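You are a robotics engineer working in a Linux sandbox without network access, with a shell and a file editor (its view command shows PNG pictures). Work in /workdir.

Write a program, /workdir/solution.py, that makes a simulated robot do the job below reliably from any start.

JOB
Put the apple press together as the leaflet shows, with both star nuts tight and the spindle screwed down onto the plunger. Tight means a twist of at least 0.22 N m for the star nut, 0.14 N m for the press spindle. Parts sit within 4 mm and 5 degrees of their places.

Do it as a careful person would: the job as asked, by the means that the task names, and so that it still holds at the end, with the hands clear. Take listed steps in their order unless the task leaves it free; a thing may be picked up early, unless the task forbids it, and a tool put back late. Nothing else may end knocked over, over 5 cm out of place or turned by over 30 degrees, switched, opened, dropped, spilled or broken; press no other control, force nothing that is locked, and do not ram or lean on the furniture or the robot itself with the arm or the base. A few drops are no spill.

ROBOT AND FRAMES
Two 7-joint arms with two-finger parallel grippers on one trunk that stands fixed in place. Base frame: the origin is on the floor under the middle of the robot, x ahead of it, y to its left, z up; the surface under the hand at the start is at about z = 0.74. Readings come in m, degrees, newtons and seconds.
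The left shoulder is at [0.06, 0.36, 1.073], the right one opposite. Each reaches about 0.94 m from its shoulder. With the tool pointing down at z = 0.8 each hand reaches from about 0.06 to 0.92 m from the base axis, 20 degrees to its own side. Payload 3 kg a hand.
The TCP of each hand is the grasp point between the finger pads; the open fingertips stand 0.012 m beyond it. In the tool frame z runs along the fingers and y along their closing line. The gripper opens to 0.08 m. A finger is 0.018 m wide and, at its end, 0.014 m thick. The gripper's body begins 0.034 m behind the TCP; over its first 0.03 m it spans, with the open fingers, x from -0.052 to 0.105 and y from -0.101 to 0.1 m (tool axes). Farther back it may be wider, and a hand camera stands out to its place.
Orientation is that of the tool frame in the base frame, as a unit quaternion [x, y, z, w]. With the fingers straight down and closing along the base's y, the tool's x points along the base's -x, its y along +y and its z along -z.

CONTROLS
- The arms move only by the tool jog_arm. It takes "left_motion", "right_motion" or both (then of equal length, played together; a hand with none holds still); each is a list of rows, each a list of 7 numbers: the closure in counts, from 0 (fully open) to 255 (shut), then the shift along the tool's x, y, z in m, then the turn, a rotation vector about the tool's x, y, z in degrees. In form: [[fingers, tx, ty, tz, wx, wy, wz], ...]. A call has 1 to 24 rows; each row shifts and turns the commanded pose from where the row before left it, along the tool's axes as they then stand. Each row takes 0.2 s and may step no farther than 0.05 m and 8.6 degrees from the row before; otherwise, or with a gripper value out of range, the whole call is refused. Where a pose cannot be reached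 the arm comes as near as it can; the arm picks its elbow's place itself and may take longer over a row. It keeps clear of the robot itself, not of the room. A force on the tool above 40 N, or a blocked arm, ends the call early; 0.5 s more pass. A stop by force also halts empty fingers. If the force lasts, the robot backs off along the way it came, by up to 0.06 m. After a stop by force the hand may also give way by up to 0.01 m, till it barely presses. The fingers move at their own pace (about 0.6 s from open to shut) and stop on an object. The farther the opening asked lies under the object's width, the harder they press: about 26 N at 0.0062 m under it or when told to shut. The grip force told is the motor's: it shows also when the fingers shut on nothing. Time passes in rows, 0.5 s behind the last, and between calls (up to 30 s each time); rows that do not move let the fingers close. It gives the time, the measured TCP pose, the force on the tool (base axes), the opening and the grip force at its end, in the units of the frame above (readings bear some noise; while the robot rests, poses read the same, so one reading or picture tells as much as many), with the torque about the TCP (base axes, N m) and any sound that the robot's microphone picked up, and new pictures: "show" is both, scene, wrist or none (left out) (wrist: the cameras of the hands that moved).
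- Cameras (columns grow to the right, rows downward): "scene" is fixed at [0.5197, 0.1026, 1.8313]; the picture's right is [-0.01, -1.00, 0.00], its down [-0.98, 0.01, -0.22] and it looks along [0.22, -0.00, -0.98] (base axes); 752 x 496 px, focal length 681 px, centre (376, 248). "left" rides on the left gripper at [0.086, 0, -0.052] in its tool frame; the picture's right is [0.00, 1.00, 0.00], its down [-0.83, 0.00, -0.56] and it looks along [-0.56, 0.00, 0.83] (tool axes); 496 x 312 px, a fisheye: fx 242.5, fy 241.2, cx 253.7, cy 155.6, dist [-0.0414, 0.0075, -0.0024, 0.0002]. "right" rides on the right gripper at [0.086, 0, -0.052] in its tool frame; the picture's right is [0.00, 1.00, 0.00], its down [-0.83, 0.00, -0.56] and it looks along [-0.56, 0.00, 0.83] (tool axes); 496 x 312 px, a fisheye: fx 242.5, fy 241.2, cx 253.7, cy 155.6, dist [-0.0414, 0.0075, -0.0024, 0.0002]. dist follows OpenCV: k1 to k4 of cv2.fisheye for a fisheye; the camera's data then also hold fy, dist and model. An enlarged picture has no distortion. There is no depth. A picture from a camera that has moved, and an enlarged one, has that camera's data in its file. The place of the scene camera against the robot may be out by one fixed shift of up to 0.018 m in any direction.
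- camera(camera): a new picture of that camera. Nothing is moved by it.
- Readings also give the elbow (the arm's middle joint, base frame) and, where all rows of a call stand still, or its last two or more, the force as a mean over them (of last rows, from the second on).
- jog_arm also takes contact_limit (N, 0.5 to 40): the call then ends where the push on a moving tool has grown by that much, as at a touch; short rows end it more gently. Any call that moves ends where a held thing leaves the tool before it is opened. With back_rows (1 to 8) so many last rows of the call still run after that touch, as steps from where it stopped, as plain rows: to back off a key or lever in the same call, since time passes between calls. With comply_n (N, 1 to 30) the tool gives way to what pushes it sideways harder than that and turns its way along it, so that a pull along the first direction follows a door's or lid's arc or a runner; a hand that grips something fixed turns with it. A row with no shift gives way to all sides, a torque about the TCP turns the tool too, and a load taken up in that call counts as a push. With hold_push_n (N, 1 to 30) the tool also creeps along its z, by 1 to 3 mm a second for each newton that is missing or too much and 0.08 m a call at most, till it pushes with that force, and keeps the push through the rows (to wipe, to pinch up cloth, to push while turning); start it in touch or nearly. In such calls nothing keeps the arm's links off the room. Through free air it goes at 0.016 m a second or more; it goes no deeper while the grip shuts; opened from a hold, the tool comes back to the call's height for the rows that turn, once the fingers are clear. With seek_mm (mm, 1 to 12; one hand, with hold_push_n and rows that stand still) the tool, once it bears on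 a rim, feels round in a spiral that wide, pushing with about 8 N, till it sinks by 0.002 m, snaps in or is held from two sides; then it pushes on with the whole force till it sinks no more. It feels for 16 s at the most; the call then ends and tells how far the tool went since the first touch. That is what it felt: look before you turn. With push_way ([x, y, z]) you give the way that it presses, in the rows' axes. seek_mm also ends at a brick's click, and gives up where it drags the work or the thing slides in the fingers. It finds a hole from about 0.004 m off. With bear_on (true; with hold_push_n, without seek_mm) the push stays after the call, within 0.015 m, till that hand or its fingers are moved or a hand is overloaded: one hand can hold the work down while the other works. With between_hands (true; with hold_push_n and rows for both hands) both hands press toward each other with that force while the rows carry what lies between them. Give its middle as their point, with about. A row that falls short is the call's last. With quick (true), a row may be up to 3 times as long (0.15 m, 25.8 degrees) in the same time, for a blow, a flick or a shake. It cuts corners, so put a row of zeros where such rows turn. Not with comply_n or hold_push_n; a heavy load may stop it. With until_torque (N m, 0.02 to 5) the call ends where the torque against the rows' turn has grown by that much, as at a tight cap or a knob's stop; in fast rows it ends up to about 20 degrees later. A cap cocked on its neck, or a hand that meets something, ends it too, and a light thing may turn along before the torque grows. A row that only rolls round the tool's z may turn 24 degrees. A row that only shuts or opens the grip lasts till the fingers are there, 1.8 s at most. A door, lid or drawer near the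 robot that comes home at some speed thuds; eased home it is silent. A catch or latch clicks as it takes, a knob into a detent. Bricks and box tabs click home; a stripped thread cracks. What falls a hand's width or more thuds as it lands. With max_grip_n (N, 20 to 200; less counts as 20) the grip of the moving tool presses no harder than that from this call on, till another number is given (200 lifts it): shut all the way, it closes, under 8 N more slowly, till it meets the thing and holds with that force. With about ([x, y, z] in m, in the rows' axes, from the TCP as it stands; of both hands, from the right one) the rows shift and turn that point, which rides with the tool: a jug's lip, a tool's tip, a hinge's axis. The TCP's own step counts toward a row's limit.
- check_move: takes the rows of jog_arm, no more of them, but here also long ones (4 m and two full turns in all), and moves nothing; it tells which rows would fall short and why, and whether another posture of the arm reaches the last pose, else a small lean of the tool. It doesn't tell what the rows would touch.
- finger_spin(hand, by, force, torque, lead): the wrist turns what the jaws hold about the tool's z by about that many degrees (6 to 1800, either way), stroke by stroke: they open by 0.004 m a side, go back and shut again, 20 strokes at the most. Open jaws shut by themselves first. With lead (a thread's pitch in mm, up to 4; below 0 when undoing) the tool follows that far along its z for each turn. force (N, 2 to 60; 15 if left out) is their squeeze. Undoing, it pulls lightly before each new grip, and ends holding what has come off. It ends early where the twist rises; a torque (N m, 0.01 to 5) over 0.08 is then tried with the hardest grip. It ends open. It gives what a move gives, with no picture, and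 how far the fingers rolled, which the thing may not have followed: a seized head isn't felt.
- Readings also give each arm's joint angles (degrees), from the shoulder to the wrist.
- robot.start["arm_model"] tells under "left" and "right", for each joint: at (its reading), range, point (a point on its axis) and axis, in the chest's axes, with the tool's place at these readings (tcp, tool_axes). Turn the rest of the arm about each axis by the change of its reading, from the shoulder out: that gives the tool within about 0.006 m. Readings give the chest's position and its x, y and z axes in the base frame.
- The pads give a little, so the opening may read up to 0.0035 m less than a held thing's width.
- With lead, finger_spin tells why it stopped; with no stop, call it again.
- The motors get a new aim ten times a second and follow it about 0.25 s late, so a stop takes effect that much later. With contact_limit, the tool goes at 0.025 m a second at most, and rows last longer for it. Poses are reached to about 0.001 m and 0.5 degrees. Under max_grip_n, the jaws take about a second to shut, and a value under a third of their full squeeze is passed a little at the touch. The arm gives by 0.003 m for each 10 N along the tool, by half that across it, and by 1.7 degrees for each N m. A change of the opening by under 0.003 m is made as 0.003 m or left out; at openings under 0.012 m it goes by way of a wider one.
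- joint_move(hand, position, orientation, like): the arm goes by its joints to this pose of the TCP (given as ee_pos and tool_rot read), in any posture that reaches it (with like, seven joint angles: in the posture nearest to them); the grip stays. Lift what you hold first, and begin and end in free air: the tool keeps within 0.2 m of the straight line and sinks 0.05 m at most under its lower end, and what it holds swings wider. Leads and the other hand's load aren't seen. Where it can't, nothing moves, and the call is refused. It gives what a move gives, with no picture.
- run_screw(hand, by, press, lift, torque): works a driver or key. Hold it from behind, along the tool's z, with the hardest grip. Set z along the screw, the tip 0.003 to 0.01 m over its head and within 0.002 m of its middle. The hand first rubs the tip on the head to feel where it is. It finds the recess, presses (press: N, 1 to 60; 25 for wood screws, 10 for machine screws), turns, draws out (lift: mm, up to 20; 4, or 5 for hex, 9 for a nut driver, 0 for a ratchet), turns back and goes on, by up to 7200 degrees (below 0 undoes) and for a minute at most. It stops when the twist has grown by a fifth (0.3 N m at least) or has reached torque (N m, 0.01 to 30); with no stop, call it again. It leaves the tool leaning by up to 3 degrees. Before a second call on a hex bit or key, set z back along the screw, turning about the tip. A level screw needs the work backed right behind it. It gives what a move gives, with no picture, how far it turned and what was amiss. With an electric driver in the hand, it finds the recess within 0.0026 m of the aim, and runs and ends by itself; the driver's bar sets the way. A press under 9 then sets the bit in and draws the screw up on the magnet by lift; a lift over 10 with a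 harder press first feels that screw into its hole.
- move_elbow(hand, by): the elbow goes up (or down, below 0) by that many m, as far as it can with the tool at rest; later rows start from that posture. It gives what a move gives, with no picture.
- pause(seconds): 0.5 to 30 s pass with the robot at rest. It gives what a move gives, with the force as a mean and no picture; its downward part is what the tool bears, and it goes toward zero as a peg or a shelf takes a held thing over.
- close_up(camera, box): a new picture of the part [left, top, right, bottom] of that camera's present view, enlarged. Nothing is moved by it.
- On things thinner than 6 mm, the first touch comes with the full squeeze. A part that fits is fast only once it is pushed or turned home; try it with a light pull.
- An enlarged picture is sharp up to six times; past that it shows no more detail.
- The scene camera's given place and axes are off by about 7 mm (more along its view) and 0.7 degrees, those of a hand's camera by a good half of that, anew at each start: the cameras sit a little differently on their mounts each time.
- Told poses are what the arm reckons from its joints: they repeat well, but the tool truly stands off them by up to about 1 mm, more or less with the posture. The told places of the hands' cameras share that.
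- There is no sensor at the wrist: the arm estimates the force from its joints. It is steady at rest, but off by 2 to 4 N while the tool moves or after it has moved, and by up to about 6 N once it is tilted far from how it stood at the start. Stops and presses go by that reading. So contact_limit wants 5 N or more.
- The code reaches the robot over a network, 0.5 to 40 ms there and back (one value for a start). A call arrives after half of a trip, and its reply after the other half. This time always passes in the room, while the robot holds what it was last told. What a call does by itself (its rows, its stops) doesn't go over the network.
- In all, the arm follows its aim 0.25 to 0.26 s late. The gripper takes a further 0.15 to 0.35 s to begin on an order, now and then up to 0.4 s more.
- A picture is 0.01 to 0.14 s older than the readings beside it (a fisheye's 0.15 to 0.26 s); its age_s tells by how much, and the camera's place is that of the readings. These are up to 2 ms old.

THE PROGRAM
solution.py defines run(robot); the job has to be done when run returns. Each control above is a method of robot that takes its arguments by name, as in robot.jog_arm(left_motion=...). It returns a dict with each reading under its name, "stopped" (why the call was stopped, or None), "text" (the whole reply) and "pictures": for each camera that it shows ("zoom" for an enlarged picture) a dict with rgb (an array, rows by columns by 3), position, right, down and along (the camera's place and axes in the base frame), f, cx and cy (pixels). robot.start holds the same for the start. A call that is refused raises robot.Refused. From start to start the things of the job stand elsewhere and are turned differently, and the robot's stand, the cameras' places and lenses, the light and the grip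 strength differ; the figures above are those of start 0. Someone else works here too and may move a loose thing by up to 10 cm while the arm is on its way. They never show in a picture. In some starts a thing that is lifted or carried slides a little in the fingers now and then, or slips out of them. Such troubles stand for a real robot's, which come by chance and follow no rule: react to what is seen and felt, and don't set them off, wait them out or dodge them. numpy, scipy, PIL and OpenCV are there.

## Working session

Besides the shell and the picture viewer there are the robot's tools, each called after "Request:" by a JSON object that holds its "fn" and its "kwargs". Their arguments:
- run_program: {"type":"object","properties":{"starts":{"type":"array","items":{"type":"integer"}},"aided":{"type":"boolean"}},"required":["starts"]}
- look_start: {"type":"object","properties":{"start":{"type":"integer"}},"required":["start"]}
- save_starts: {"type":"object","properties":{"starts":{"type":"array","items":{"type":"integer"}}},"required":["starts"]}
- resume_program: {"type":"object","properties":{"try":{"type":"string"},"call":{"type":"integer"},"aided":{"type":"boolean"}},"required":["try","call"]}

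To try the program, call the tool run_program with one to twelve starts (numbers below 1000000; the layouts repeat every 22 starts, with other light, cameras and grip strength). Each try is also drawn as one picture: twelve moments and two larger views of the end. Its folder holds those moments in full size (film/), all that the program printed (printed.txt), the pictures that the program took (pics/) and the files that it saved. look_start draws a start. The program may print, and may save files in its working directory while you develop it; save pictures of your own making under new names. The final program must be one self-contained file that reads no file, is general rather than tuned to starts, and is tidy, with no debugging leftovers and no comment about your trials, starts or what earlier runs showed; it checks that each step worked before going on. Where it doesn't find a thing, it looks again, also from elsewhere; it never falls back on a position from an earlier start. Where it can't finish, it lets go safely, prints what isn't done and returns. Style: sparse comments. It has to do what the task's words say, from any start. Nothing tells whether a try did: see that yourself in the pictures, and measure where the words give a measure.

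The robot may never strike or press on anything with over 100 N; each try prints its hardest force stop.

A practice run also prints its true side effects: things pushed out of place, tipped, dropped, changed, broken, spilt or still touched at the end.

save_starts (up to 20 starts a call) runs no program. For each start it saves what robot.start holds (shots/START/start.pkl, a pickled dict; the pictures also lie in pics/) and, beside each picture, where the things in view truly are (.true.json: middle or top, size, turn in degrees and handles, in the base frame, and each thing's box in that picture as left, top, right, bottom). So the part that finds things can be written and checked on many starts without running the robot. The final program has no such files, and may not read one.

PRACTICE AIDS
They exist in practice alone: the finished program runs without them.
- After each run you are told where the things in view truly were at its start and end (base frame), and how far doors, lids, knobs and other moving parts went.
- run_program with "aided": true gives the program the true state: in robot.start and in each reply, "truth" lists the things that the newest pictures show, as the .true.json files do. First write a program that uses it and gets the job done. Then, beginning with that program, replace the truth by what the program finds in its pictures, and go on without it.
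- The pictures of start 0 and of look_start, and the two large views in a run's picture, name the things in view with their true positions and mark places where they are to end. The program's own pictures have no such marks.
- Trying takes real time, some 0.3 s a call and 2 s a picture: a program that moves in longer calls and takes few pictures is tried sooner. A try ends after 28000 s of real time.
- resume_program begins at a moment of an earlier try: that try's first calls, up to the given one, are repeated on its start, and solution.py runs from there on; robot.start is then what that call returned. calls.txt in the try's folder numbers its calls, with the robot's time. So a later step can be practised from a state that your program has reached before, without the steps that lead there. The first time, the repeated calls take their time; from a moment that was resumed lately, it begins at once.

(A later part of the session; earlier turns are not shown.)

```bash
cd /workdir && cat src/d_vision.py
```

```text
# ---------------------------------------------------------------- vision

class View:
    """An enlarged wrist picture.

    mount corrects that hand's camera (shift and turn, tool axes) and shift the arm's reckoning of its place;
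    views share these arrays where they share the error.
    """

    def __init__(self, picture, tool, width, mount, shift, screens=()):
        self.tool, self.mount, self.shift = tool, mount, shift
        axes = np.array([picture['right'], picture['down'], picture['along']]).T
        self.told = tool.inverse() @ Pose(picture['position'], axes)
        self.fingers = Thing(finger_shape(round(width, 4)), tool)
        self.screens = [self.fingers, Thing(PALM, tool), *screens]
        self.f, self.centre = picture['f'], np.array([picture['cx'], picture['cy']])
        self.rgb = cv2.GaussianBlur(picture['rgb'].astype(np.float32), (0, 0), 1.1)
        self.size = np.array(self.rgb.shape[1::-1])
        own = np.pad(np.zeros(self.size[::-1] - 6, np.uint8), 3, constant_values=1)
        for solid in self.fingers.shape.solids:
            corners = self.project(tool.at(grid(*(solid.bounds + [[-0.0015], [0.0015]]).T)))
            cv2.fillConvexPoly(own, cv2.convexHull(np.int32(corners)), 1)
        self.within = own == 0
        self.gradient = np.gradient(np.sqrt(self.rgb + 10), axis=(1, 0))
        self.grain = np.median(norm(np.hypot(*self.gradient))) + 0.02
        self.maps = {}

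    @property
    def camera(self):
        mounted = Pose(self.told.p + self.mount[:3], turn(self.mount[3:]) @ self.told.R)
        return (self.tool @ mounted).moved(self.shift)

    def project(self, P):
        Q = self.camera.local(P)
        return self.centre + self.f * Q[..., :2] / np.maximum(Q[..., 2:], 1e-3)

    def inside(self, uv):
        return ((uv > 3) & (uv < self.size - 4)).all(-1)

    def pixels(self, P, shifts):
        """Flat pixel numbers of the points under each shift; what is out of the picture falls on its border."""
        camera = self.camera
        x, y, z = (np.float32(s)[:, None] + np.float32(q) for q, s in zip(camera.local(P).T, (shifts @ camera.R).T))
        scale = np.float32(self.f) / np.maximum(z, 1e-3)
        u, v = ((c * scale + np.float32(middle + 0.5)).clip(0, int(size) - 1).astype(np.int32)
                for c, middle, size in zip((x, y), self.centre, self.size))
        return v * np.int32(self.size[0]) + u

    def shows(self, P, things):
        eye = self.camera.p
        shown = self.inside(self.project(P))
        for thing in [*things, *self.screens]:
            if shown.any():
                shown[shown] = ~thing.hides(P[shown], eye)
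        return shown

    def contours(self, thing, others=(), most=1000):
        """The points of a thing's edges that this picture can show, in the thing's frame."""
        E = thing.shape.contours(thing.pose.local(self.camera.p))
        E = E[::len(E) // most + 1]
        return E[self.shows(thing.pose.at(E[:, :3]), [thing, *others])]

    def normals(self, P, tangents):
        uv = self.project(P)
        return uv, unit(self.project(P + 1e-4 * tangents) - uv)[:, ::-1] * [-1, 1]

    def edge(self, gx, gy, nx, ny):
        """The colour step across a normal, in units of the picture's grain; steps aslant count little."""
        across, along = ((gx * nx + gy * ny) ** 2).sum(-1), ((gy * nx - gx * ny) ** 2).sum(-1)
        return np.sqrt(across) * (across / (across + along + 1e-9)) ** 3 / self.grain

    def match(self, P, tangents, reach):
        """For each point: pixels to the likeliest edge, its strength, and pixels per metre of shift."""
        uv, normal = self.normals(P, tangents)
        offsets = np.arange(-reach - 1, reach + 2)
        at = uv[:, None] + offsets[:, None] * normal[:, None]
        beside = [(at + k * normal[:, None, ::-1] * [-1, 1]).astype(np.float32) for k in (-2, 0, 2)]
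        gx, gy = (np.mean([cv2.remap(g, b, None, cv2.INTER_LINEAR) for b in beside], 0) for g in self.gradient)
        step = self.edge(gx, gy, *normal.T[..., None, None])
        before, here, after = step[:, :-2], step[:, 1:-1], step[:, 2:]
        peaks = saturate(here) * ((here >= before) & (here > after))
        best = np.arange(len(P)), (peaks * here ** 0.3 * np.exp(-(offsets[1:-1] / reach) ** 2)).argmax(1)
        fine = (after - before)[best] / np.maximum(2 * (2 * here - before - after)[best], 1e-9)
        gain = np.stack([((self.project(P + 1e-5 * e) - uv) * normal).sum(1) for e in np.eye(3)], 1) / 1e-5
        return offsets[best[1] + 1] + np.clip(fine, -0.5, 0.5), peaks[best], gain

    def edges_near(self, radius):
        """For twelve directions, the strongest edge within radius pixels, less a share of the clutter."""
        if radius not in self.maps:
            disc = cv2.getStructuringElement(cv2.MORPH_ELLIPSE, (2 * radius + 1,) * 2)
            maps = np.array([cv2.dilate(saturate(self.edge(*self.gradient, np.cos(a), np.sin(a))), disc)
                             for a in np.arange(12) * np.pi / 12])
            self.maps[radius] = np.float32((maps - 0.6 * maps.mean(0)) * self.within).ravel()
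        return self.maps[radius]

    def coloured(self, colour):
        if colour not in self.maps:
            r, g, b = np.log(self.rgb + 5).transpose(2, 0, 1)
            self.maps[colour] = (COLOURS[colour](r - g, g - b, np.exp(g - np.median(g))) & self.within).ravel()
        return self.maps[colour]

    def tint(self, shape, pose, shifts=np.zeros((1, 3))):
        """For each shift, the share of the shape's spots that have its colour."""
        at = self.pixels(pose.at(shape.spots), shifts)
        return self.coloured(shape.colour)[at].sum(1) / np.maximum(self.within.ravel()[at].sum(1), len(shape.spots) / 3)


def saturate(step):
    return step ** 2 / (step ** 2 + 6)


def balance(normals):
    """Weights by which the few edges across a long thing count as much as the many along it."""
    spread = normals.T @ normals / len(normals) + 0.05 * np.eye(normals.shape[1])
    weights = (normals @ np.linalg.inv(spread) * normals).sum(1)
    return weights / weights.mean()


def fit(views, thing, slack, marks=(), screens=(), reaches=(8, 5, 3, 2), drift=0.0, mounts=False):
    """Move a thing till its edges lie on those in the views; returns how well they do (0 to 1).

    slack holds the expected errors of its pose (three shifts, three turns). The arms' reckoning may drift
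    against the marks, which are things of known pose. With mounts, the cameras' corrections are found too.
    """
    pose_change = np.zeros(6)
    unknowns = [(pose_change, slack)] + [(v.shift, [drift] * 3) for v in views if drift]
    unknowns += [(v.mount, [0.004] * 3 + [0.007] * 3) for v in views if mounts]
    unknowns = list({id(u[0]): u for u in unknowns}.values())
    starts = dict(zip([id(u[0]) for u in unknowns], np.cumsum([0] + [len(u[0]) for u in unknowns])))
    spread = np.concatenate([u[1] for u in unknowns]) + 1e-9
    seen, quality = {}, 0.0
    for reach in np.repeat(reaches, 2):
        rows, errors, weights, own = [], [], [], []
        for view in views:
            for body in [thing, *marks] + [view.fingers] * (mounts and int(reach) < 7):
                key = view, body, reach > 3
                if key not in seen:
                    seen[key] = view.contours(body, [t for t in (thing, *marks, *screens) if t is not body])
                if not len(seen[key]):
                    continue
                P = body.pose.at(seen[key][:, :3]) + view.shift * (body is view.fingers)
                error, weight, gain = view.match(P, seen[key][:, 3:] @ body.pose.R.T, reach)
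                J = np.zeros((len(P), len(spread)))
                if body is thing:
                    J[:, :6] = np.hstack([gain, np.cross(P - body.pose.p, gain)])
                    own.append(weight * (abs(error) < 1.8) * balance(unit(gain)))
                if drift and body is not view.fingers:
                    J[:, starts[id(view.shift)] + np.arange(3)] = -gain
                if mounts:
                    lever = np.cross(P - view.camera.p, gain)
                    J[:, starts[id(view.mount)] + np.arange(6)] = -np.hstack([gain @ view.tool.R, lever @ view.tool.R])
                rows.append(J * spread)
                errors.append(error)
                weights.append(weight)
        if sum(map(len, own)) < 12:
            return 0.0
        quality = np.concatenate(own).mean()
        J, error, weight = np.vstack(rows), np.concatenate(errors), np.concatenate(weights)
        sofar = np.concatenate([u[0] for u in unknowns]) / spread
        step = np.zeros(len(spread))
        for _ in range(5):
            w = 0.3 * weight / (1 + ((error - J @ step) / (0.6 * reach)) ** 2) ** 2
            step = np.linalg.solve(J.T * w @ J + np.eye(len(step)), J.T @ (w * error) - sofar)
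        step *= spread
        thing.pose = Pose(thing.pose.p + step[:3], turn(step[3:6]) @ thing.pose.R)
        for values, _ in unknowns:
            values += step[starts[id(values)]:][:len(values)]
    return quality


def scan(views, shape, seeds, shifts, tolerance, screens=()):
    """For each seed pose, the shift that suits the views best; as (score, pose), best first."""
    def tints(seed, tried):
        return np.max([v.tint(shape, seed, tried) for v in views], 0) if shape.colour else np.ones(len(tried))

    found = []
    for seed in seeds:
        if len(shifts) > 200 and tints(seed, shifts[::7]).max() < 0.3:
            continue
        tint = tints(seed, shifts)
        kept = shifts[tint > 0.4]
        if not len(kept):
            continue
        middle = kept.mean(0)
        total, count = 0.0, 0
        for view in views:
            E = view.contours(Thing(shape, seed.moved(middle)), screens, 110)
            if len(E) < 12:
                continue
            P = seed.at(E[:, :3])
            normal = view.normals(P + middle, E[:, 3:] @ seed.R.T)[1]
            direction = np.rint(np.arctan2(normal[:, 1], normal[:, 0]) * 12 / np.pi).astype(int) % 12
            radius = tolerance * view.f / norm(P.mean(0) + middle - view.camera.p)
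            maps = view.edges_near(min(RADII, key=lambda r: abs(r - radius)))
            total = total + maps[view.pixels(P, kept) + np.int32(direction * view.within.size)] @ np.float32(balance(normal))
            count += len(E)
        if count:
            score = total / (count + 15) + 0.2 * tint[tint > 0.4]
            found.append((score.max(), seed.moved(kept[score.argmax()])))
    return sorted(found, key=first, reverse=True)


def exposure(views, thing, screens):
    """The largest share of a thing's edges that one of the views can show."""
    return max(len(v.contours(thing, screens)) / len(thing.shape.contours(thing.pose.local(v.camera.p))) for v in views)


def rate(views, thing, slack, screens=(), **options):
    """Fit a thing and tell how sure that is, from its edges, its colour and how much of it shows."""
    for view in views:
        view.shift[:] = 0
    quality = fit(views, thing, slack, screens=screens, **options) * min(1.0, exposure(views, thing, screens) / 0.25)
    if thing.shape.colour:
        quality *= min(1.0, 0.3 + max(v.tint(thing.shape, thing.pose)[0] for v in views))
    return quality


def recognise(views, shape, seeds, shifts, tolerance, slack, screens=(), tries=5):
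    """The best fitting pose around the seeds, as (quality, pose)."""
    rated = [(0.0, None)]
    for _, pose in scan(views, shape, seeds, shifts, tolerance, screens)[:tries]:
        thing = Thing(shape, pose)
        rated.append((rate(views, thing, slack, screens), thing.pose))
    return max(rated, key=first)
```

```bash
cd /workdir && cat src/e_arm.py src/f_kit.py
```

```text
# ---------------------------------------------------------------- arms

OPEN, FULL_GRIP = 0.08, 200
CAMERA = Pose([0.086, 0, -0.052], np.array([[0, 1, 0], [-0.8274, 0, -0.5615], [-0.5615, 0, 0.8274]]).T)
UPPER_ARM, LOWER_ARM = 0.3266, 0.3928


def facing(point, distance, R):
    """The tool pose whose camera has the point straight ahead."""
    return Pose(point - R @ CAMERA.at([0, 0, distance]), R)


def backed(tool, distance):
    return tool.moved(-distance * tool.axis)


class Arm:
    def __init__(self, robot, side):
        self.robot, self.side = robot, side
        self.sign = 1 if side == 'left' else -1
        self.shoulder = np.add(robot.start['chest position'], robot.start['arm_model'][side]['point'][0])
        self.lens = robot.start['pictures'][side]
        self.read(robot.start)
        self.aim = self.pose
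        self.opening = OPEN
        self.mount = np.zeros(6)
        self.shift = self.other = None
        self.load = self.grasp = self.grip = None

    def read(self, reply):
        def value(name):
            return reply[f'{self.side}_{name}']
        self.pose = Pose(value('ee_pos'), Rotation.from_quat(value('tool_rot')).as_matrix())
        self.width, self.moment, self.joints = value('width'), value('moment'), value('joint angles')
        self.stopped = reply.get('stopped')

    def wrist(self, tool):
        out = unit((tool.p - 0.207 * tool.axis - self.shoulder) * [1, 1, 0])
        return tool.p - 0.207 * tool.axis - 0.088 * swing(-UP, tool.axis) @ out

    def forearm(self, tool):
        """Its direction from the wrist, with the elbow up."""
        back = self.shoulder - self.wrist(tool)
        reach, back = min(norm(back), UPPER_ARM + LOWER_ARM - 1e-6), unit(back)
        along = (reach ** 2 + LOWER_ARM ** 2 - UPPER_ARM ** 2) / (2 * reach)
        return unit(along * back + np.sqrt(max(LOWER_ARM ** 2 - along ** 2, 0)) * unit(UP - back * back[2]))

    def bend(self, tool):
        """The sixth joint's angle, downward from the forearm's line; it has little range upward."""
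        back = self.forearm(tool)
        return np.degrees(np.arctan2(tool.axis @ unit(back * back[2] - UP), -tool.axis @ back)) - 12

    def spare_reach(self, tool):
        return UPPER_ARM + LOWER_ARM - norm(self.wrist(tool) - self.shoulder)

    def roll(self, tool):
        """The last joint's angle from the middle of its range."""
        level = DOWN @ swing(tool.axis, -UP) @ tool.R
        return wrap(heading(level[:, 0]) + heading(tool.p - self.shoulder) - 45 * self.sign)

    def reaches(self, tool):
        return 0.004 < self.spare_reach(tool) < 0.42 and abs(self.roll(tool)) < 150 and self.bend(tool) > -24

    def strain(self, tool):
        """How awkward a tool pose is for the arm."""
        out = unit((tool.p - self.shoulder) * [1, 1, 0])
        lean = min(tool.axis @ out, 0) ** 2 + np.cross(out, tool.axis)[2] ** 2
        limits = 0.6 * (self.roll(tool) / 150) ** 4 + 0.04 * max(8 - self.bend(tool), 0)
        return 2 * lean + limits + 10 * max(0.03 - self.spare_reach(tool), 0)

    def links(self, tool, width):
        """Fingers, palm, camera bracket, wrist and forearm."""
        hand = [Thing(shape, tool) for shape in (finger_shape(round(width, 3)), PALM, BRACKET, WRIST)]
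        return hand + [Thing(FOREARM, Pose(self.wrist(tool), swing(UP, self.forearm(tool))))]

    def sweep(self, start, corners, goal, about=(0, 0, 0), step=0.04):
        """Poses along which the tool's point about passes the corners; the last joint stays off its stops."""
        points = np.array([start.at(about), *corners, goal.at(about)])
        lengths = norm(np.diff(points, axis=0)) + 1e-6
        turning = lengths * (norm(np.diff(points, axis=0)[:, :2]) > 0.3 * lengths)
        turning = turning / turning.sum() if turning.any() else lengths / lengths.sum()
        leans = [rotvec(swing(-UP, pose.axis)) for pose in (start, goal)]
        rolls = [self.roll(pose) - heading(pose.p - self.shoulder) + 45 * self.sign for pose in (start, goal)]
        if abs(wrap(rolls[1] - rolls[0])) < 20:
            rolls[1] = rolls[0] + wrap(rolls[1] - rolls[0])
        angle = abs(rolls[1] - rolls[0]) + np.degrees(norm(leans[1] - leans[0]))
        poses, done = [], 0.0
        for a, b, length, share in zip(points, points[1:], lengths, turning):
            n = int(np.ceil((length + np.radians(angle * share) * norm(np.array(about))) / step))
            n = max(n, int(np.ceil(angle * share / 8)))
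            poses += poses[-1:]
            for t in np.arange(1, n + 1) / n:
                u = done + share * t
                R = turn(leans[0] + u * (leans[1] - leans[0])) @ DOWN @ rz(rolls[0] + u * (rolls[1] - rolls[0]))
                poses.append(Pose(a + t * (b - a) - R @ about, R))
            done += share
        return poses

    def rows(self, poses):
        counts = int(np.clip(round(255 * (1 - self.opening / OPEN)), 0, 255))
        steps = [a.inverse() @ b for a, b in zip([self.aim] + poses, poses)]
        return {self.side + '_motion': [[counts, *map(float, s.p), *map(float, np.degrees(rotvec(s.R)))] for s in steps]}

    def can_follow(self, *legs):
        stride = sum(map(len, legs)) // (25 - len(legs)) + 1
        rows = self.rows([pose for leg in legs for pose in leg[::-stride][::-1]])
        try:
            return 'fall short' not in self.robot.check_move(**rows)['text']
        except self.robot.Refused:
            return False

    def can_pass(self, *stops):
        return self.can_follow(*(self.sweep(a, [], b) for a, b in zip([self.aim, *stops], stops)))

    def follow(self, poses, **options):
        """Run through the poses; returns whether a touch or a twist ended that early."""
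        poses = poses + poses[-1:] * 2
        while poses:
            batch, poses = poses[:24], poses[24:]
            reply = self.robot.jog_arm(**self.rows(batch), **options)
            self.read(reply)
            start, self.aim, self.shift = self.aim, batch[-1], None
            if self.stopped or 'out of reach' in reply['text']:
                self.aim = self.pose
            self.carry()
            if self.stopped and 'left the tool' in self.stopped:
                self.rest()
                return True
            if self.stopped:
                if 'contact_limit' in options:
                    way = unit(batch[-1].p - start.p)
                    self.aim = Pose(start.p + way * (way @ (self.pose.p - start.p)), start.R)
                return True
            if self.aim is self.pose and (poses or norm(self.pose.p - batch[-1].p) > 0.003):
                raise Trouble(f'the {self.side} arm cannot reach that far')
        return False

    def carry(self):
        if not self.load:
            return
        if self.width < self.grasp.width * 0.4:
            part, self.load = self.load, None
            part.lose(self.pose @ self.grip)
            raise Trouble(f'the {part.name} slipped out of the {self.side} hand')
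        self.load.pose = self.pose @ self.grip

    def move(self, goal, step=0.02, **options):
        return self.follow(self.sweep(self.aim, [], goal, step=step), **options)

    def feel(self, goal, step, limit=6):
        """Move gently; returns whether something is in the way. A single stop may be the force reading's noise."""
        for attempt in range(8):
            before = self.pose.p
            if not self.move(goal, min(step, 0.002) if attempt else step, contact_limit=limit):
                return False
            if norm(self.pose.p - before) < 0.0012:
                break
        return True

    def arrive(self, goal):
        """After a move through free air: take out what the aim is off by."""
        for _ in range(2):
            if norm(self.pose.p - goal.p) < 0.002 and norm(rotvec(self.pose.R.T @ goal.R)) < 0.015:
                return
            self.rest()
            self.aim = self.pose
            if norm(self.pose.p - goal.p) > 0.015:
                break
            self.move(goal)
        if norm(self.pose.p - goal.p) > 0.005:
            raise Trouble(f'the {self.side} hand fell short of its goal')

    def settle(self, goal, point):
        """Bring a point of the tool to within a few tenths of a millimetre of where goal has it."""
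        self.move(goal, 0.01)
        for _ in range(5):
            error = goal.at(point) - self.pose.at(point)
            if norm(error[:2]) < 0.0003 or norm(error) > 0.005:
                break
            self.move(self.aim.moved(error * [0.7, 0.7, 0.3]))
        self.aim = Pose([*goal.p[:2], self.pose.p[2]], self.aim.R)

    @property
    def wound(self):
        return max(abs(self.joints[2]), abs(self.joints[4])) > 25

    def unwind(self):
        """Go back to the plain posture, elbow up, where the hand stands now."""
        like = [-heading(self.aim.p - self.shoulder), 0, 0, 130, 0, 60, 0]
        self.read(self.robot.joint_move(hand=self.side, position=self.aim.p.tolist(), like=[*map(float, like)],
                                        orientation=Rotation.from_matrix(self.aim.R).as_quat().tolist()))
        self.aim, self.shift = self.pose if self.stopped else self.aim, None

    def set_opening(self, opening, **options):
        self.opening = opening
        self.follow([self.aim], **options)

    def twist(self, opening, squeeze):
        """Grip afresh and turn clockwise in one go; returns the torque that then holds against the hand."""
        stroke = [self.aim @ Pose(R=rz(angle)) for angle in span(-24, 0, 4)]
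        self.follow(stroke[::-2])
        idle = self.moment[2]
        self.set_opening(0, max_grip_n=squeeze)
        self.read(self.robot.jog_arm(**self.rows(stroke[1:])))
        self.aim, torque = self.pose if self.stopped else stroke[-1], self.moment[2] - idle
        self.set_opening(opening, max_grip_n=FULL_GRIP)
        return torque

    def rest(self, seconds=0.6):
        self.read(self.robot.pause(seconds=seconds))
        self.carry()

    def look(self, points, margin=0.03):
        """An enlarged picture around the points."""
        if self.shift is None:
            self.rest()
            self.shift = np.zeros(3)
        Q = (self.pose @ CAMERA).local(np.atleast_2d(points))
        angle = np.arctan2(norm(Q[:, :2]), Q[:, 2])
        uv = unit(Q[:, :2]) * (self.lens['f'] * angle * (1 + self.lens['dist'][0] * angle ** 2))[:, None]
        size = np.array(self.lens['rgb'].shape[1::-1])
        uv = np.clip(uv + [self.lens['cx'], self.lens['cy']], 0, size)
        half = np.clip(np.ptp(uv, axis=0).max() / 2 + margin * self.lens['f'] / norm(Q).mean(), 30, size.min() / 2 - 1)
        middle = np.clip((uv.min(0) + uv.max(0)) / 2, half, size - half)
        reply = self.robot.close_up(camera=self.side, box=[*map(float, middle - half), *map(float, middle + half)])
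        screens = self.other.links(self.other.pose, self.other.width)
        return View(reply['pictures']['zoom'], self.pose, self.width, self.mount, self.shift, screens)

    def look_ahead(self, margin):
        return self.look((self.pose @ CAMERA).at([0, 0, 0.4]), margin)


# ---------------------------------------------------------------- the kit

class Grasp:
    """The tool's pose in a part's frame, the opening and distance to come from, and the width it then holds."""

    def __init__(self, pose, opening, standoff, width, cost):
        self.pose, self.opening, self.standoff, self.width, self.cost = pose, opening, standoff, width, cost


# How far a threaded part goes down, its pitch in mm, and the squeeze under which the fingers slip once it is well tight.
Thread = collections.namedtuple('Thread', 'travel pitch squeeze')


def stem_grasps(opening, standoff, width, kinds):
    """Across the part's axis; kinds are height, tilt, distance short of the axis and cost."""
    return [Grasp(backed(Pose([0, 0, z], orient(0, tilt, roll)), back), opening, standoff, width, cost)
            for z, tilt, back, cost in kinds for roll in (0, 180)]


def wall_grasps(radius, slope, width, kinds):
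    """On the part's rim; kinds are height, lean along the rim and cost."""
    return [Grasp(Pose([-radius, 0, z], orient(0, slope, roll) @ ry(lean)), 0.024 + width, 0.055, width, cost)
            for z, lean, cost in kinds for roll in (90, -90) for lean in {lean, -lean}]


def resting(shape, R):
    """The pose of a shape that lies on the origin in attitude R."""
    return Pose(-(R @ shape.middle) * [1, 1, 0] - UP * (shape.surface @ R[2]).min(), R)


class Part(Thing):
    """A loose thing.

    yaws are the turns under which it looks different, tumbles the leans at which it can lie other than upright,
    entry how far it is lowered into its place, and play how far off it may be on the way in.
    """

    def __init__(self, name, shape, yaws=(0,), tumbles=(), grasps=(), entry=0.0, play=0.0, wobble=0.003, thread=None):
        super().__init__(shape)
        self.name, self.yaws, self.leans, self.grasps = name, yaws, (0, *tumbles), grasps
        self.entry, self.play, self.wobble, self.thread = entry, play, wobble, thread
        self.spins = [Pose(R=rz(angle)) for angle in range(0, 360, 180 if shape is BEAM else 15)]
        self.ends = [Pose()] + [Pose(2 * shape.middle, rx(180))] * (shape in (TUBE, CAGE))
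        self.step = np.clip(np.degrees(0.007 / shape.radius), 8, 18)
        self.last = self.seat = None
        self.seated, self.quality, self.refuted, self.elusive = False, 0.0, [], False

    def slack(self, askew=False):
        return [0.004] * 3 + [0.07] * 3 if askew else [0.004, 0.004, 0.0007, self.wobble, self.wobble, 0.1]

    def attitudes(self, leans):
        """Poses on the origin with the part's axis at these leans, in all directions."""
        return [resting(self.shape, rz(way) @ ry(lean) @ rz(yaw - way)) for lean in leans for yaw in self.yaws
                for way in span(0, 360, self.step / max(np.sin(np.radians(lean)), 0.01))[:-1]]

    def slants(self):
        """The leans at which it may be propped on something."""
        most = 90 if len(self.ends) > 1 else 180
        return [a for a in span(0, most, self.step)[1:-1] if min(abs(a - lean) for lean in self.leans) < 50]

    def lose(self, last=None):
        self.pose, self.last = None, last or self.pose or self.last
        self.seated, self.quality = False, 0.0


def new_dish():
    grasps = wall_grasps(0.0765, 20, 0.004, [(0.023, 0, 0), (0.024, 20, 0.6)])
    return Part('juice dish', DISH, grasps=grasps, entry=0.008, play=0.002)


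def new_cage():
    grasps = wall_grasps(0.0505, 0, 0.0095, [(0.062, 0, 0), (0.069, 15, 0.6), (0.077, 30, 1.5), (0.08, 45, 2)])
    return Part('cage', CAGE, tumbles=[90], grasps=grasps, entry=0.005, play=0.002)


def new_plunger():
    kinds = [(0.087, 0, 0, 0), (0.095, 20, 0, 0.4), (0.1, 40, 0, 0.8), (0.095, 65, 0, 1.2), (0.085, 75, 0, 1.4),
             (0.08, 90, 0, 1.5), (0.08, 105, 0, 1.5), (0.092, 120, 0, 1.6), (0.1, 135, 0, 1.8)]
    return Part('plunger', PLUNGER, tumbles=[105], grasps=stem_grasps(0.05, 0.06, 0.0335, kinds), entry=0.08, play=0.002)


def new_tube():
    kinds = [(0.098, 55, 0, 0), (0.101, 45, 0, 0.1), (0.104, 33, 0, 0.2), (0.106, 10, 0, 0.3), (0.098, 68, 0, 0.3),
             (0.113, 50, 0, 0.7), (0.098, 78, 0.005, 0.8), (0.11, 60, 0.007, 0.9)]
    lying = [(0.118, 60, 0.007, 1.4), (0.115, 78, 0.004, 1.5), (0.09, 90, 0.003, 1.6), (0.12, 90, 0.003, 1.7)]
    grasps = stem_grasps(0.045, 0.05, 0.0205, kinds) + stem_grasps(0.031, 0.04, 0.0205, lying)
    return Part('spacer tube', TUBE, tumbles=[90], grasps=grasps, entry=0.167, play=0.0012, wobble=0.015)


def new_beam():
    kinds = [(0.0145, 0, 0, 0), (0.016, 12, 0, 0.3), (0.017, 22, 0, 0.6)]
    return Part('cross beam', BEAM, range(0, 180, 5), grasps=stem_grasps(0.06, 0.05, 0.036, kinds), entry=0.034, play=0.0008)


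def new_nut():
    kinds = [(0.0145, 0, 0, 0), (0.016, 15, 0, 0.2), (0.0165, 28, 0, 0.4), (0.017, 40, 0, 0.7)]
    kinds += [(0.014, tilt, 0.002, 1) for tilt in (48, 60, 75, 90, 105, 120)]
    kinds += [(0.007, tilt, 0.003, 1) for tilt in (137, 152, 180)]
    return Part('star nut', NUT, (0, 20, 40), [90, 180], stem_grasps(0.056, 0.035, 0.0355, kinds),
                entry=0.0032, play=0.0007, thread=Thread(0.009, 1.5, FULL_GRIP))


def new_spindle():
    kinds = [(0.087, 0, 0, 0), (0.088, 15, 0, 0.1), (0.09, 28, 0, 0.3), (0.091, 42, 0, 0.7), (0.087, 58, 0, 1),
             (0.087, 74, 0, 1.2), (0.087, 100, 0, 1.4)]
    grasps = stem_grasps(OPEN, 0.045, 0.052, kinds) + stem_grasps(0.04, 0.04, 0.012, [(0.018, 145, 0, 1.6)])
    return Part('spindle', SPINDLE, (0, 18, 36, 54), [75, 180], grasps,
                entry=0.026, play=0.0015, wobble=0.04, thread=Thread(0.012, 2, 20))
```

```bash
cd /workdir && cat src/g_plan.py src/h_bench.py
```

```text
# ---------------------------------------------------------------- planning

HOVER = 0.028
Plan = collections.namedtuple('Plan', 'cost arm grasp source target pick place')


def cheapest(options):
    return sorted(options, key=first)


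def spare(body, things):
    return min([body.gap(thing) for thing in things], default=0.04)


def height(body):
    return body.surface[:, 2].min() - TABLE


def room(arm, tool, width, things, table=True):
    """How much the hand and arm have to spare at a tool pose."""
    least = np.inf
    for link, margin in zip(arm.links(tool, width), (0.001, 0.005, 0.005, 0.008, 0.012)):
        least = min(least, spare(link, things) - margin, height(link) - margin if table else np.inf)
        if least < -0.01:
            break
    return least


def access(arm, grasp, tools, rise, things):
    """Of the tools, the best one that the open hand can back out of and the shut one rise from; as (cost, tool)."""
    best = np.inf, None
    for strain, tool in cheapest((arm.strain(t), t) for t in tools if arm.reaches(t)):
        if strain + 0.02 >= best[0]:
            break
        stops = [(backed(tool, d), grasp.opening) for d in span(0, grasp.standoff, 0.02)]
        stops += [(tool.raised(h), grasp.width) for h in span(0, rise, 0.025)[1:]]
        cost = strain if room(arm, tool, grasp.opening, []) > 0 else np.inf
        for pose, width in stops:
            if cost >= best[0]:
                break
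            least = room(arm, pose, width, things, table=False) if arm.reaches(pose) else -1
            cost = max(cost, strain + 40 * max(0.012 - least, 0)) if least > 0 else np.inf
        if cost < best[0] and any(room(arm, tool.raised(h), grasp.opening, things, False) < 0 for h in (0.08, 0.12, 0.16)):
            cost += 0.6
        best = min(best, (cost, tool), key=first)
    return best


def lift(part, pose, things):
    """How far a part has to rise to be free."""
    return next((h for h in span(0.03, 0.24, 0.01) if spare(Thing(part.shape, pose.raised(h)), things) > 0.006), 0.24)


class Site:
    """A part at a pose among other things, and the best access to it there for each arm and grasp."""

    def __init__(self, part, pose, things, rise=None, cost=0.0):
        if part.shape is not BEAM and 5 < pose.lean < 175:
            pose = Pose(pose.p, rz(heading(pose.axis)) @ ry(pose.lean))
        self.part, self.pose, self.things, self.cost = part, pose, things, cost
        self.rise = lift(part, pose, things) if rise is None else rise
        self.known, self.barred = {}, []

    def access(self, arm, grasp):
        if (arm, grasp) not in self.known:
            tools = (self.pose @ spin @ grasp.pose for spin in self.part.spins)
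            tools = [t for t in tools if all(a is not arm or norm(rotvec(t.R.T @ R)) > 0.2 for a, R in self.barred)]
            self.known[arm, grasp] = access(arm, grasp, tools, self.rise, self.things)
        return self.known[arm, grasp]

    def bar(self, arm, tool):
        """Rule out attitudes like that of a tool pose which the arm's joints do not allow."""
        self.barred.append((arm, tool.R))
        self.known = {key: found for key, found in self.known.items() if key[0] is not arm}


def itinerary(plan):
    pick, place, standoff = plan.pick, plan.place, plan.grasp.standoff
    return [backed(pick, standoff), pick, pick.raised(plan.source.rise),
            place.raised(plan.target.rise), place, backed(place, standoff)]


def transfers(arms, source, target):
    """The plans by which one hand takes a part from one site to another."""
    plans = []
    for grasp, arm in itertools.product(sorted(source.part.grasps, key=lambda g: g.cost), arms):
        bound = min([plan.cost for plan in plans], default=np.inf) + 0.2 - target.cost
        if grasp.cost < bound and grasp.cost + source.access(arm, grasp)[0] < bound and target.access(arm, grasp)[1]:
            (taking, pick), (giving, place) = source.access(arm, grasp), target.access(arm, grasp)
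            plans.append(Plan(grasp.cost + taking + giving + target.cost, arm, grasp, source, target, pick, place))
    return cheapest(plans)


def ways(a, b, lanes, loaded):
    """Corners between two points; a load is rather carried low, an empty hand above all that is loose."""
    apart = norm((a - b)[:2])
    found = [[]] if apart < 0.05 else []
    for z in span(min(a[2], b[2]) if loaded else TABLE + 0.24, TABLE + 0.42, 0.03):
        up, over = (np.array([x, y, max(z, least + 0.014 * loaded)]) for x, y, least in (a, b))
        found.append([up, over])
        for d in grid((-0.06, 0, 0.06), (-0.06, 0, 0.06), [0])[[1, 3, 5, 7]]:
            found += [[up, over + d], [up, over + d, b + d], [up + d, over], [a + d, up + d, over]]
        for x in lanes:
            near, far = [x, a[1], up[2]], [x, b[1], z]
            found += [[up, far, [x, b[1], over[2]], over], [up, near, far, [x, b[1], over[2]], over]]
        if loaded:
            found.append([[a[0], a[1], max(up[2], over[2])], over])
            for x, y, _ in (b + (a - b) * short / apart for short in (0.08, 0.13, 0.18) if short < apart):
                found.append([up, [x, y, up[2]], [x, y, over[2]], over])

    def cost(corners):
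        P = np.array([a, *corners, b])
        legs = np.diff(P, axis=0)
        return norm(legs) @ (1 + 10 * loaded * ((P[1:, 2] + P[:-1, 2]) / 2 - TABLE))
    distinct = {np.round(corners, 3).tobytes(): corners for corners in found}.values()
    return sorted(distinct, key=cost)


def route(arm, goal, things, lanes):
    """Tool poses that lead clear of everything to the goal, or None."""
    part = arm.load
    about = arm.grip.at(part.shape.middle) if part else np.zeros(3)
    width = max(arm.width, arm.opening)
    other = arm.other.links(arm.other.pose, arm.other.width)

    def free(tool):
        least = min(room(arm, tool, width, things), room(arm, tool, width, other, table=False) - 0.012)
        if part:
            for sag, margin in ((0, 0.005), (0.018 if part.shape.bounds[1, 2] < 0.08 else 0.028, 0)):
                body = Thing(part.shape, (tool @ arm.grip).raised(-sag))
                least = min(least, spare(body, things + other) - margin, height(body) - margin)
        return least

    ends = [(tool.p, free(tool) - 0.001) for tool in (arm.aim, goal)]
    for wanted, growth in ((0.011, 0.15), (0.002, 0.03)):
        for corners in ways(arm.aim.at(about), goal.at(about), lanes, bool(part)):
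            poses = arm.sweep(arm.aim, corners, goal, about, 0.025)
            if (all(arm.spare_reach(tool) > 0.002 for tool in poses)
                    and all(free(tool) >= min(wanted, *(least + growth * norm(tool.p - p) for p, least in ends))
                            for tool in poses[len(poses) // 2::5] + poses)):
                poses = arm.sweep(arm.aim, corners, goal, about, 0.025 if part else 0.04)
                if arm.can_follow(poses):
                    return poses
    return None


def vantages(arm, subject, things, keep_clear, rival, floor):
    """Rated tool poses from which the free hand's camera sees a thing, and from another side than a rival eye."""
    toward = heading(subject.middle - arm.shoulder)
    for yaw, tilt, distance in grid(span(-60, 60, 20), (12, 28, 42), (0.2, 0.26, 0.33)):
        tool = facing(subject.middle, distance, orient(toward + yaw, tilt))
        if not arm.reaches(tool) or min(map(height, arm.links(tool, OPEN))) < floor:
            continue
        if room(arm, tool, OPEN, things) < 0.018 or room(arm, tool, OPEN, keep_clear) < 0.02:
            continue
        eye = (tool @ CAMERA).p
        P = subject.pose.at(subject.shape.contours(subject.pose.local(eye))[::3, :3])
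        hidden = np.any([thing.hides(P, eye) for thing in [subject, *things, *keep_clear[:5]]], 0).mean()
        alike = (unit(subject.middle - rival) @ unit(subject.middle - eye)) ** 2
        yield 0.5 * arm.strain(tool) + 3 * hidden + alike + 3 * distance, arm, tool


# ---------------------------------------------------------------- the bench: what is where, and getting about

FAINT, LIKELY, GOOD, SURE = 0.3, 0.36, 0.48, 0.55
CLOSE_REACHES, DRIFT = (14, 9, 5, 3, 2), 0.0008
TILES = grid(span(0.55, 1.05, 0.1), span(-0.5, 0.8, 0.1), [TABLE])
# Where the two hands stand to see the whole table: first from the front, then from other sides.
STATIONS = [
    (Pose([0.58, 0.36, 1.14], orient()), Pose([0.58, -0.17, 1.14], orient())),
    (Pose([0.7, 0.5, 1.1], orient(-75)), Pose([0.7, -0.32, 1.1], orient(75))),
    (Pose([0.56, 0.55, 1.12], orient(20)), Pose([0.56, 0.03, 1.12], orient())),
    (Pose([0.6, 0.15, 1.12], orient()), Pose([0.58, -0.42, 1.12], orient(-10)))]
# Distance and tool attitude of the views of the base from which each camera's mounting is found.
CALIBRATION = {
    'left': [(0.34, 0, 0, 0), (0.34, -90, 0, 0), (0.3, 0, 34, 180), (0.34, 45, 5, 0), (0.36, -25, 20, 0)],
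    'right': [(0.34, 30, 0, 0), (0.35, 85, 10, 0), (0.3, 35, 34, 180), (0.34, -15, 10, 0), (0.38, 40, 22, 0)]}


def refuted(part, pose):
    return any(norm(pose.at(part.shape.middle) - place) < 0.012 for place in part.refuted)


def plausible(part, body, things, give):
    """Whether a part can be there: borne by something, inside nothing, and not where it was sought in vain."""
    if refuted(part, body.pose):
        return False
    if part.seat and norm(body.pose.p - part.seat.p) < 0.015 and body.pose.lean < 10:
        return True
    gaps = [body.gap(t) for t in things]
    inside = [gap < -give and not (t.shape is BLOCK and body.shape in (TUBE, SPINDLE) and body.pose.lean < 10)
              or t.shape is body.shape and norm(body.middle - t.middle) < 0.012 for gap, t in zip(gaps, things)]
    return not any(inside) and height(body) > -give and min(height(body), *gaps) < 2 * give


class Bench:
    def __init__(self, robot):
        self.robot = robot
        self.arms = left, right = Arm(robot, 'left'), Arm(robot, 'right')
        left.other, right.other = right, left
        self.base = Part('base', BASE, range(0, 180, 6))
        self.block = Part('peg block', BLOCK, range(0, 180, 6))
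        self.leaflet = Thing(LEAFLET)
        self.dish, self.cage, self.plunger = new_dish(), new_cage(), new_plunger()
        self.beam, self.spindle = new_beam(), new_spindle()
        self.tubes, self.nuts = [new_tube(), new_tube()], [new_nut(), new_nut()]
        self.parts = [self.beam, self.dish, self.cage, self.spindle, self.plunger, *self.tubes, *self.nuts]
        self.area = None

    def things(self, *but):
        return [t for t in (self.base, self.block, self.leaflet, *self.parts) if t.pose and t not in but]

    # Getting about.

    def way_to(self, arm, goal):
        lanes = [self.base.pose.p[0] - d for d in (0.125, 0.175)] if self.base.pose else []
        return route(arm, goal, self.things(arm.load), lanes)

    def travel(self, arm, goal, opening=None, poses=None):
        arm.opening = arm.opening if opening is None else opening
        if norm(arm.aim.p - goal.p) < 0.001 and norm(rotvec(arm.aim.R.T @ goal.R)) < 0.01:
            return
        poses = poses or self.way_to(arm, goal)
        if not poses and not arm.other.load and norm(arm.other.aim.p - self.parking(arm.other).p) > 0.01:
            self.park(arm.other)
            poses = self.way_to(arm, goal)
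        if not poses:
            raise Trouble(f'no free way for the {arm.side} hand')
        if arm.follow(poses):
            arm.other.rest()
            raise Trouble(f'the {arm.side} hand was stopped on its way')
        arm.arrive(goal)

    def parking(self, arm):
        return Pose([0.5, 0.46 * arm.sign, 1.1], orient())

    def park(self, arm):
        self.travel(arm, self.parking(arm), OPEN)
        if arm.wound:
            arm.unwind()

    def take_stations(self, station):
        for arm in self.arms:
            if arm.wound:
                self.park(arm)
        for arm, goal in sorted(zip(self.arms, station), key=lambda pair: pair[0].sign * (pair[0].aim.p - pair[1].p)[1]):
            self.travel(arm, goal, OPEN)
        return [arm.look_ahead(1) for arm in self.arms]

    def watch(self, arms, subject, rival, stops=(), floor=0.0):
        """Bring one of the free hands' cameras to bear on a thing, clear of the other hand at its coming stops."""
        options = []
        for arm in arms:
            busy = [link for tool in [arm.other.pose, *stops] for link in arm.other.links(tool, OPEN)]
            options += vantages(arm, subject, self.things(subject), busy, rival, floor)
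        for _, arm, tool in cheapest(options)[:12]:
            arm.opening = OPEN
            poses = arm.can_pass(tool) and self.way_to(arm, tool)
            if poses:
                self.travel(arm, tool, poses=poses)
                return arm
        raise Trouble(f'no place to see the {subject.name} from')

    # Seeing.

    def calibrate(self):
        """Find the base, and from several views of it how each camera sits on its hand."""
        slack = [0.01, 0.01, 0.001, 0.002, 0.002, 0.05]
        seeds = [Pose(tile, rz(yaw)) for tile in TILES for yaw in self.base.yaws]
        for station in STATIONS:
            wide = self.take_stations(station)
            found = [Thing(BASE, pose) for view in wide for _, pose in scan([view], BASE, seeds, square(0.05, 0.005), 0.005)[:3]]
            rated = [(rate(wide, base, slack, drift=0.006, reaches=(10, 6, 3, 2)), base.pose) for base in found]
            quality, pose = max(rated, key=first, default=(0, None))
            if quality < LIKELY:
                continue
            views = []
            for arm in self.arms:
                self.park(arm.other)
                for distance, *attitude in CALIBRATION[arm.side]:
                    self.travel(arm, facing(pose.at([0, 0, 0.05]), distance, orient(*attitude)))
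                    views.append(arm.look_ahead(0.22))
            base = Thing(BASE, pose)
            if fit(views, base, slack, drift=0.006, reaches=(20, 14, 10, 6, 3)) > 0.45:
                fit(views, base, slack, drift=0.0004, reaches=(8, 7, 6, 4, 3, 2), mounts=True)
                self.base.pose = base.pose
                return
        raise GiveUp('the base was not found')

    def find_leaflet(self, views):
        seeds = [Pose(tile + UP * 0.133, rz(yaw - 90) @ rx(60)) for tile in TILES + [0.1, 0, 0] for yaw in span(-40, 40, 5)]
        quality, pose = recognise(views, LEAFLET, seeds, square(0.05, 0.008), 0.01, [0.01, 0.01, 0.003, 0.02, 0.02, 0.05])
        self.leaflet.pose = pose if quality > SURE else None

    def levels(self, place, part):
        """The heights above the table on which a thing may have come to lie near a place."""
        tops = [TABLE] + [thing.pose.at(solid.bounds[1])[2] for thing in self.things(part, self.leaflet)
                          for solid in thing.shape.solids
                          if norm((thing.middle - place)[:2]) < thing.shape.radius + 0.04 and np.ptp(solid.bounds[:, 1]) > 0.03]
        return [low for low in tops[1:] if not any(0 < low - top < 0.006 for top in tops)]

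    def searches(self, part):
        """Seed poses and shifts about them for a part whose place is not known; the likelier ones first."""
        def on(places, leans):
            return [pose.moved(place) for pose in part.attitudes(leans) for place in places], square(0.05, 0.004)

        holes = {TUBE: (PEGS, BLOCK_TOP), SPINDLE: (SOCKETS, 0.004)}.get(part.shape)
        if holes and self.block.pose:
            yield [self.block.pose @ Pose([x, 0, holes[1]], rz(yaw)) for x in holes[0] for yaw in part.yaws], square(0.008, 0.002)
        if part.last:
            near = square(0.1, 0.1) + [*part.last.at(part.shape.middle)[:2], TABLE]
            yield [part.last, part.seat or part.last], grid(*[span(-0.012, 0.012, 0.004)] * 3)
            yield on(near, part.leans)
            yield on([[*place[:2], z] for place in near for z in self.levels(place, part)], part.leans)
        yield on(TILES, [0])
        if part.last:
            yield on(TILES, part.leans[1:])

    def best_fit(self, part, seeds, shifts, scanned, views, **options):
        """The pose about the seeds that the views bear out best, as (quality, pose)."""
        others, askew = self.things(part), bool(part.last)
        trials = (Thing(part.shape, pose) for _, pose in scan(scanned, part.shape, seeds, shifts, 0.003, others))
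        rated = [(0.0, None)]
        for trial in itertools.islice((t for t in trials if plausible(part, t, others, 0.008)), 12 if askew else 6):
            quality = rate(views, trial, part.slack(askew), others, **options)
            if plausible(part, trial, others, 0.004):
                rated.append((quality, trial.pose))
        return max(rated, key=first)

    def hints(self, part, wide, views):
        """Where the views from afar suggest a part, as (quality, pose); the weak hints come last."""
        weak = []
        for seeds, shifts in self.searches(part):
            hint = self.best_fit(part, seeds, shifts, wide, views)
            if hint[0] > GOOD:
                yield hint
            elif hint[0] > LIKELY:
                weak.append(hint)
        for quality, pose in cheapest(weak)[::-1]:
            if not refuted(part, pose):
                yield quality, pose

    def find(self, part, wide, views):
        for quality, part.pose in self.hints(part, wide, views):
            plain = quality > GOOD and not part.last and part.shape is not NUT
            if plain or self.examine(part):
                return

    def examine(self, part):
        """Look closely from two sides at a doubtful find; returns whether it is there, whichever way up."""
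        views, eye = [], part.middle
        floor = max([BLOCK_TOP + p.shape.bounds[1, 2] + 0.01 for p in self.parts if p is part or not p.pose])
        try:
            for _ in range(2):
                arm = self.watch(self.arms, part, eye, floor=floor)
                views.append(arm.look(part.surface, 0.04))
                eye = views[-1].camera.p
        except Trouble as trouble:
            print('trouble:', trouble)

        def best(leans):
            seeds = [pose.moved(part.middle - pose.at(part.shape.middle)) for pose in part.attitudes(leans)]
            reach = np.clip(0.4 * part.shape.radius, 0.012, 0.024)
            shifts = grid(*[span(-reach, reach, 0.004)] * 3)
            return self.best_fit(part, seeds, shifts, views, views, reaches=CLOSE_REACHES, drift=DRIFT)

        quality, pose = max((best([lean]) for lean in part.leans), key=first) if views else (0.0, None)
        if views and (quality < SURE or height(Thing(part.shape, pose)) > 0.002):
            propped = best(part.slants())
            quality, pose = propped if propped[0] > quality + 0.02 else (quality, pose)
        if quality < (LIKELY if part.elusive else GOOD):
            part.refuted.append(part.middle)
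            part.pose = None
            return False
        part.pose, part.elusive = pose, False
        if height(part) < 0.0025:
            part.pose = pose.raised(-height(part))
        return True

    def refresh(self, views, part):
        """A part that the views should show, but do not show in its place, is lost."""
        others = self.things(part)
        if exposure(views, part, others) > 0.25:
            trial = Thing(part.shape, part.pose)
            quality = rate(views, trial, part.slack(), others)
            part.quality = part.quality or quality
            if quality < max(0.72 * part.quality, FAINT) or norm(trial.middle - part.middle) > 0.006:
                part.lose()

    def survey(self, needed):
        """Look the table over and find what has moved; from other places too, while a part is missing."""
        loose = [self.block] + [part for part in self.parts if not part.seated]
        sought = [part for part in loose if part.pose or not part.last or part in needed]
        wide, views = [], []
        for part in loose:
            part.refuted = []
        for station in STATIONS:
            wide += self.take_stations(station)
            views += wide[-2:] + [arm.look_ahead(0.18) for arm in self.arms]
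            if not self.leaflet.pose:
                self.find_leaflet(wide)
            for part in loose:
                if part.pose and station is STATIONS[0]:
                    self.refresh(views, part)
            for part in loose:
                if not part.pose:
                    self.find(part, wide, views)
            if all(part.pose for part in sought):
                break
        for part in sought:
            part.elusive = not part.pose
        if not any(part.pose for part in needed):
            raise Trouble(f'the {needed[0].name} was not found')
        corners = np.vstack([t.surface[:, :2] for t in self.things(self.leaflet)])
        self.area = self.area or (corners.min(0), corners.max(0))

    def measure(self, arm, views, marks=()):
        """Find how the part sits in the hand; returns how far it has slid since it was last seen."""
        part = arm.load
        before = arm.pose @ arm.grip
        held = before.local(arm.pose.p)
        others = self.things(part)
        options = dict(marks=marks, screens=[t for t in others if t not in marks], drift=DRIFT * bool(marks))

        def rated(pose):
            trial = Thing(part.shape, pose)
            quality = fit(views, trial, [0.002] * 3 + [0.03] * 3, reaches=CLOSE_REACHES, **options)
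            slide = trial.pose.at(held) - arm.pose.p
            return quality - 6 * norm(np.r_[slide[:2], max(slide[2], 0)]), trial.pose

        quality, pose = rated(before)
        if quality < SURE:
            seeds = [before.turned(turn(np.radians(a) * arm.pose.R[:, 1]), arm.pose.p) for a in span(-60, 60, 6)]
            shifts = grid(span(-0.036, 0.036, 0.003), [0], span(-0.036, 0.036, 0.003)) @ arm.pose.R.T
            shifts = shifts[(shifts[:, 2] < 0.005) & (norm(shifts[:, :2]) < 0.012)]
            slid = max((rated(p) for _, p in scan(views, part.shape, seeds, shifts, 0.002, others)[:6]), key=first, default=(0,))
            quality, pose = slid if slid[0] > quality + 0.04 else (quality, pose)
        if quality < 0.22:
            raise Trouble(f'the {part.name} cannot be made out in the hand')
        part.pose, arm.grip = pose, arm.pose.inverse() @ pose
        return norm(pose.at(held) - arm.pose.p)
```

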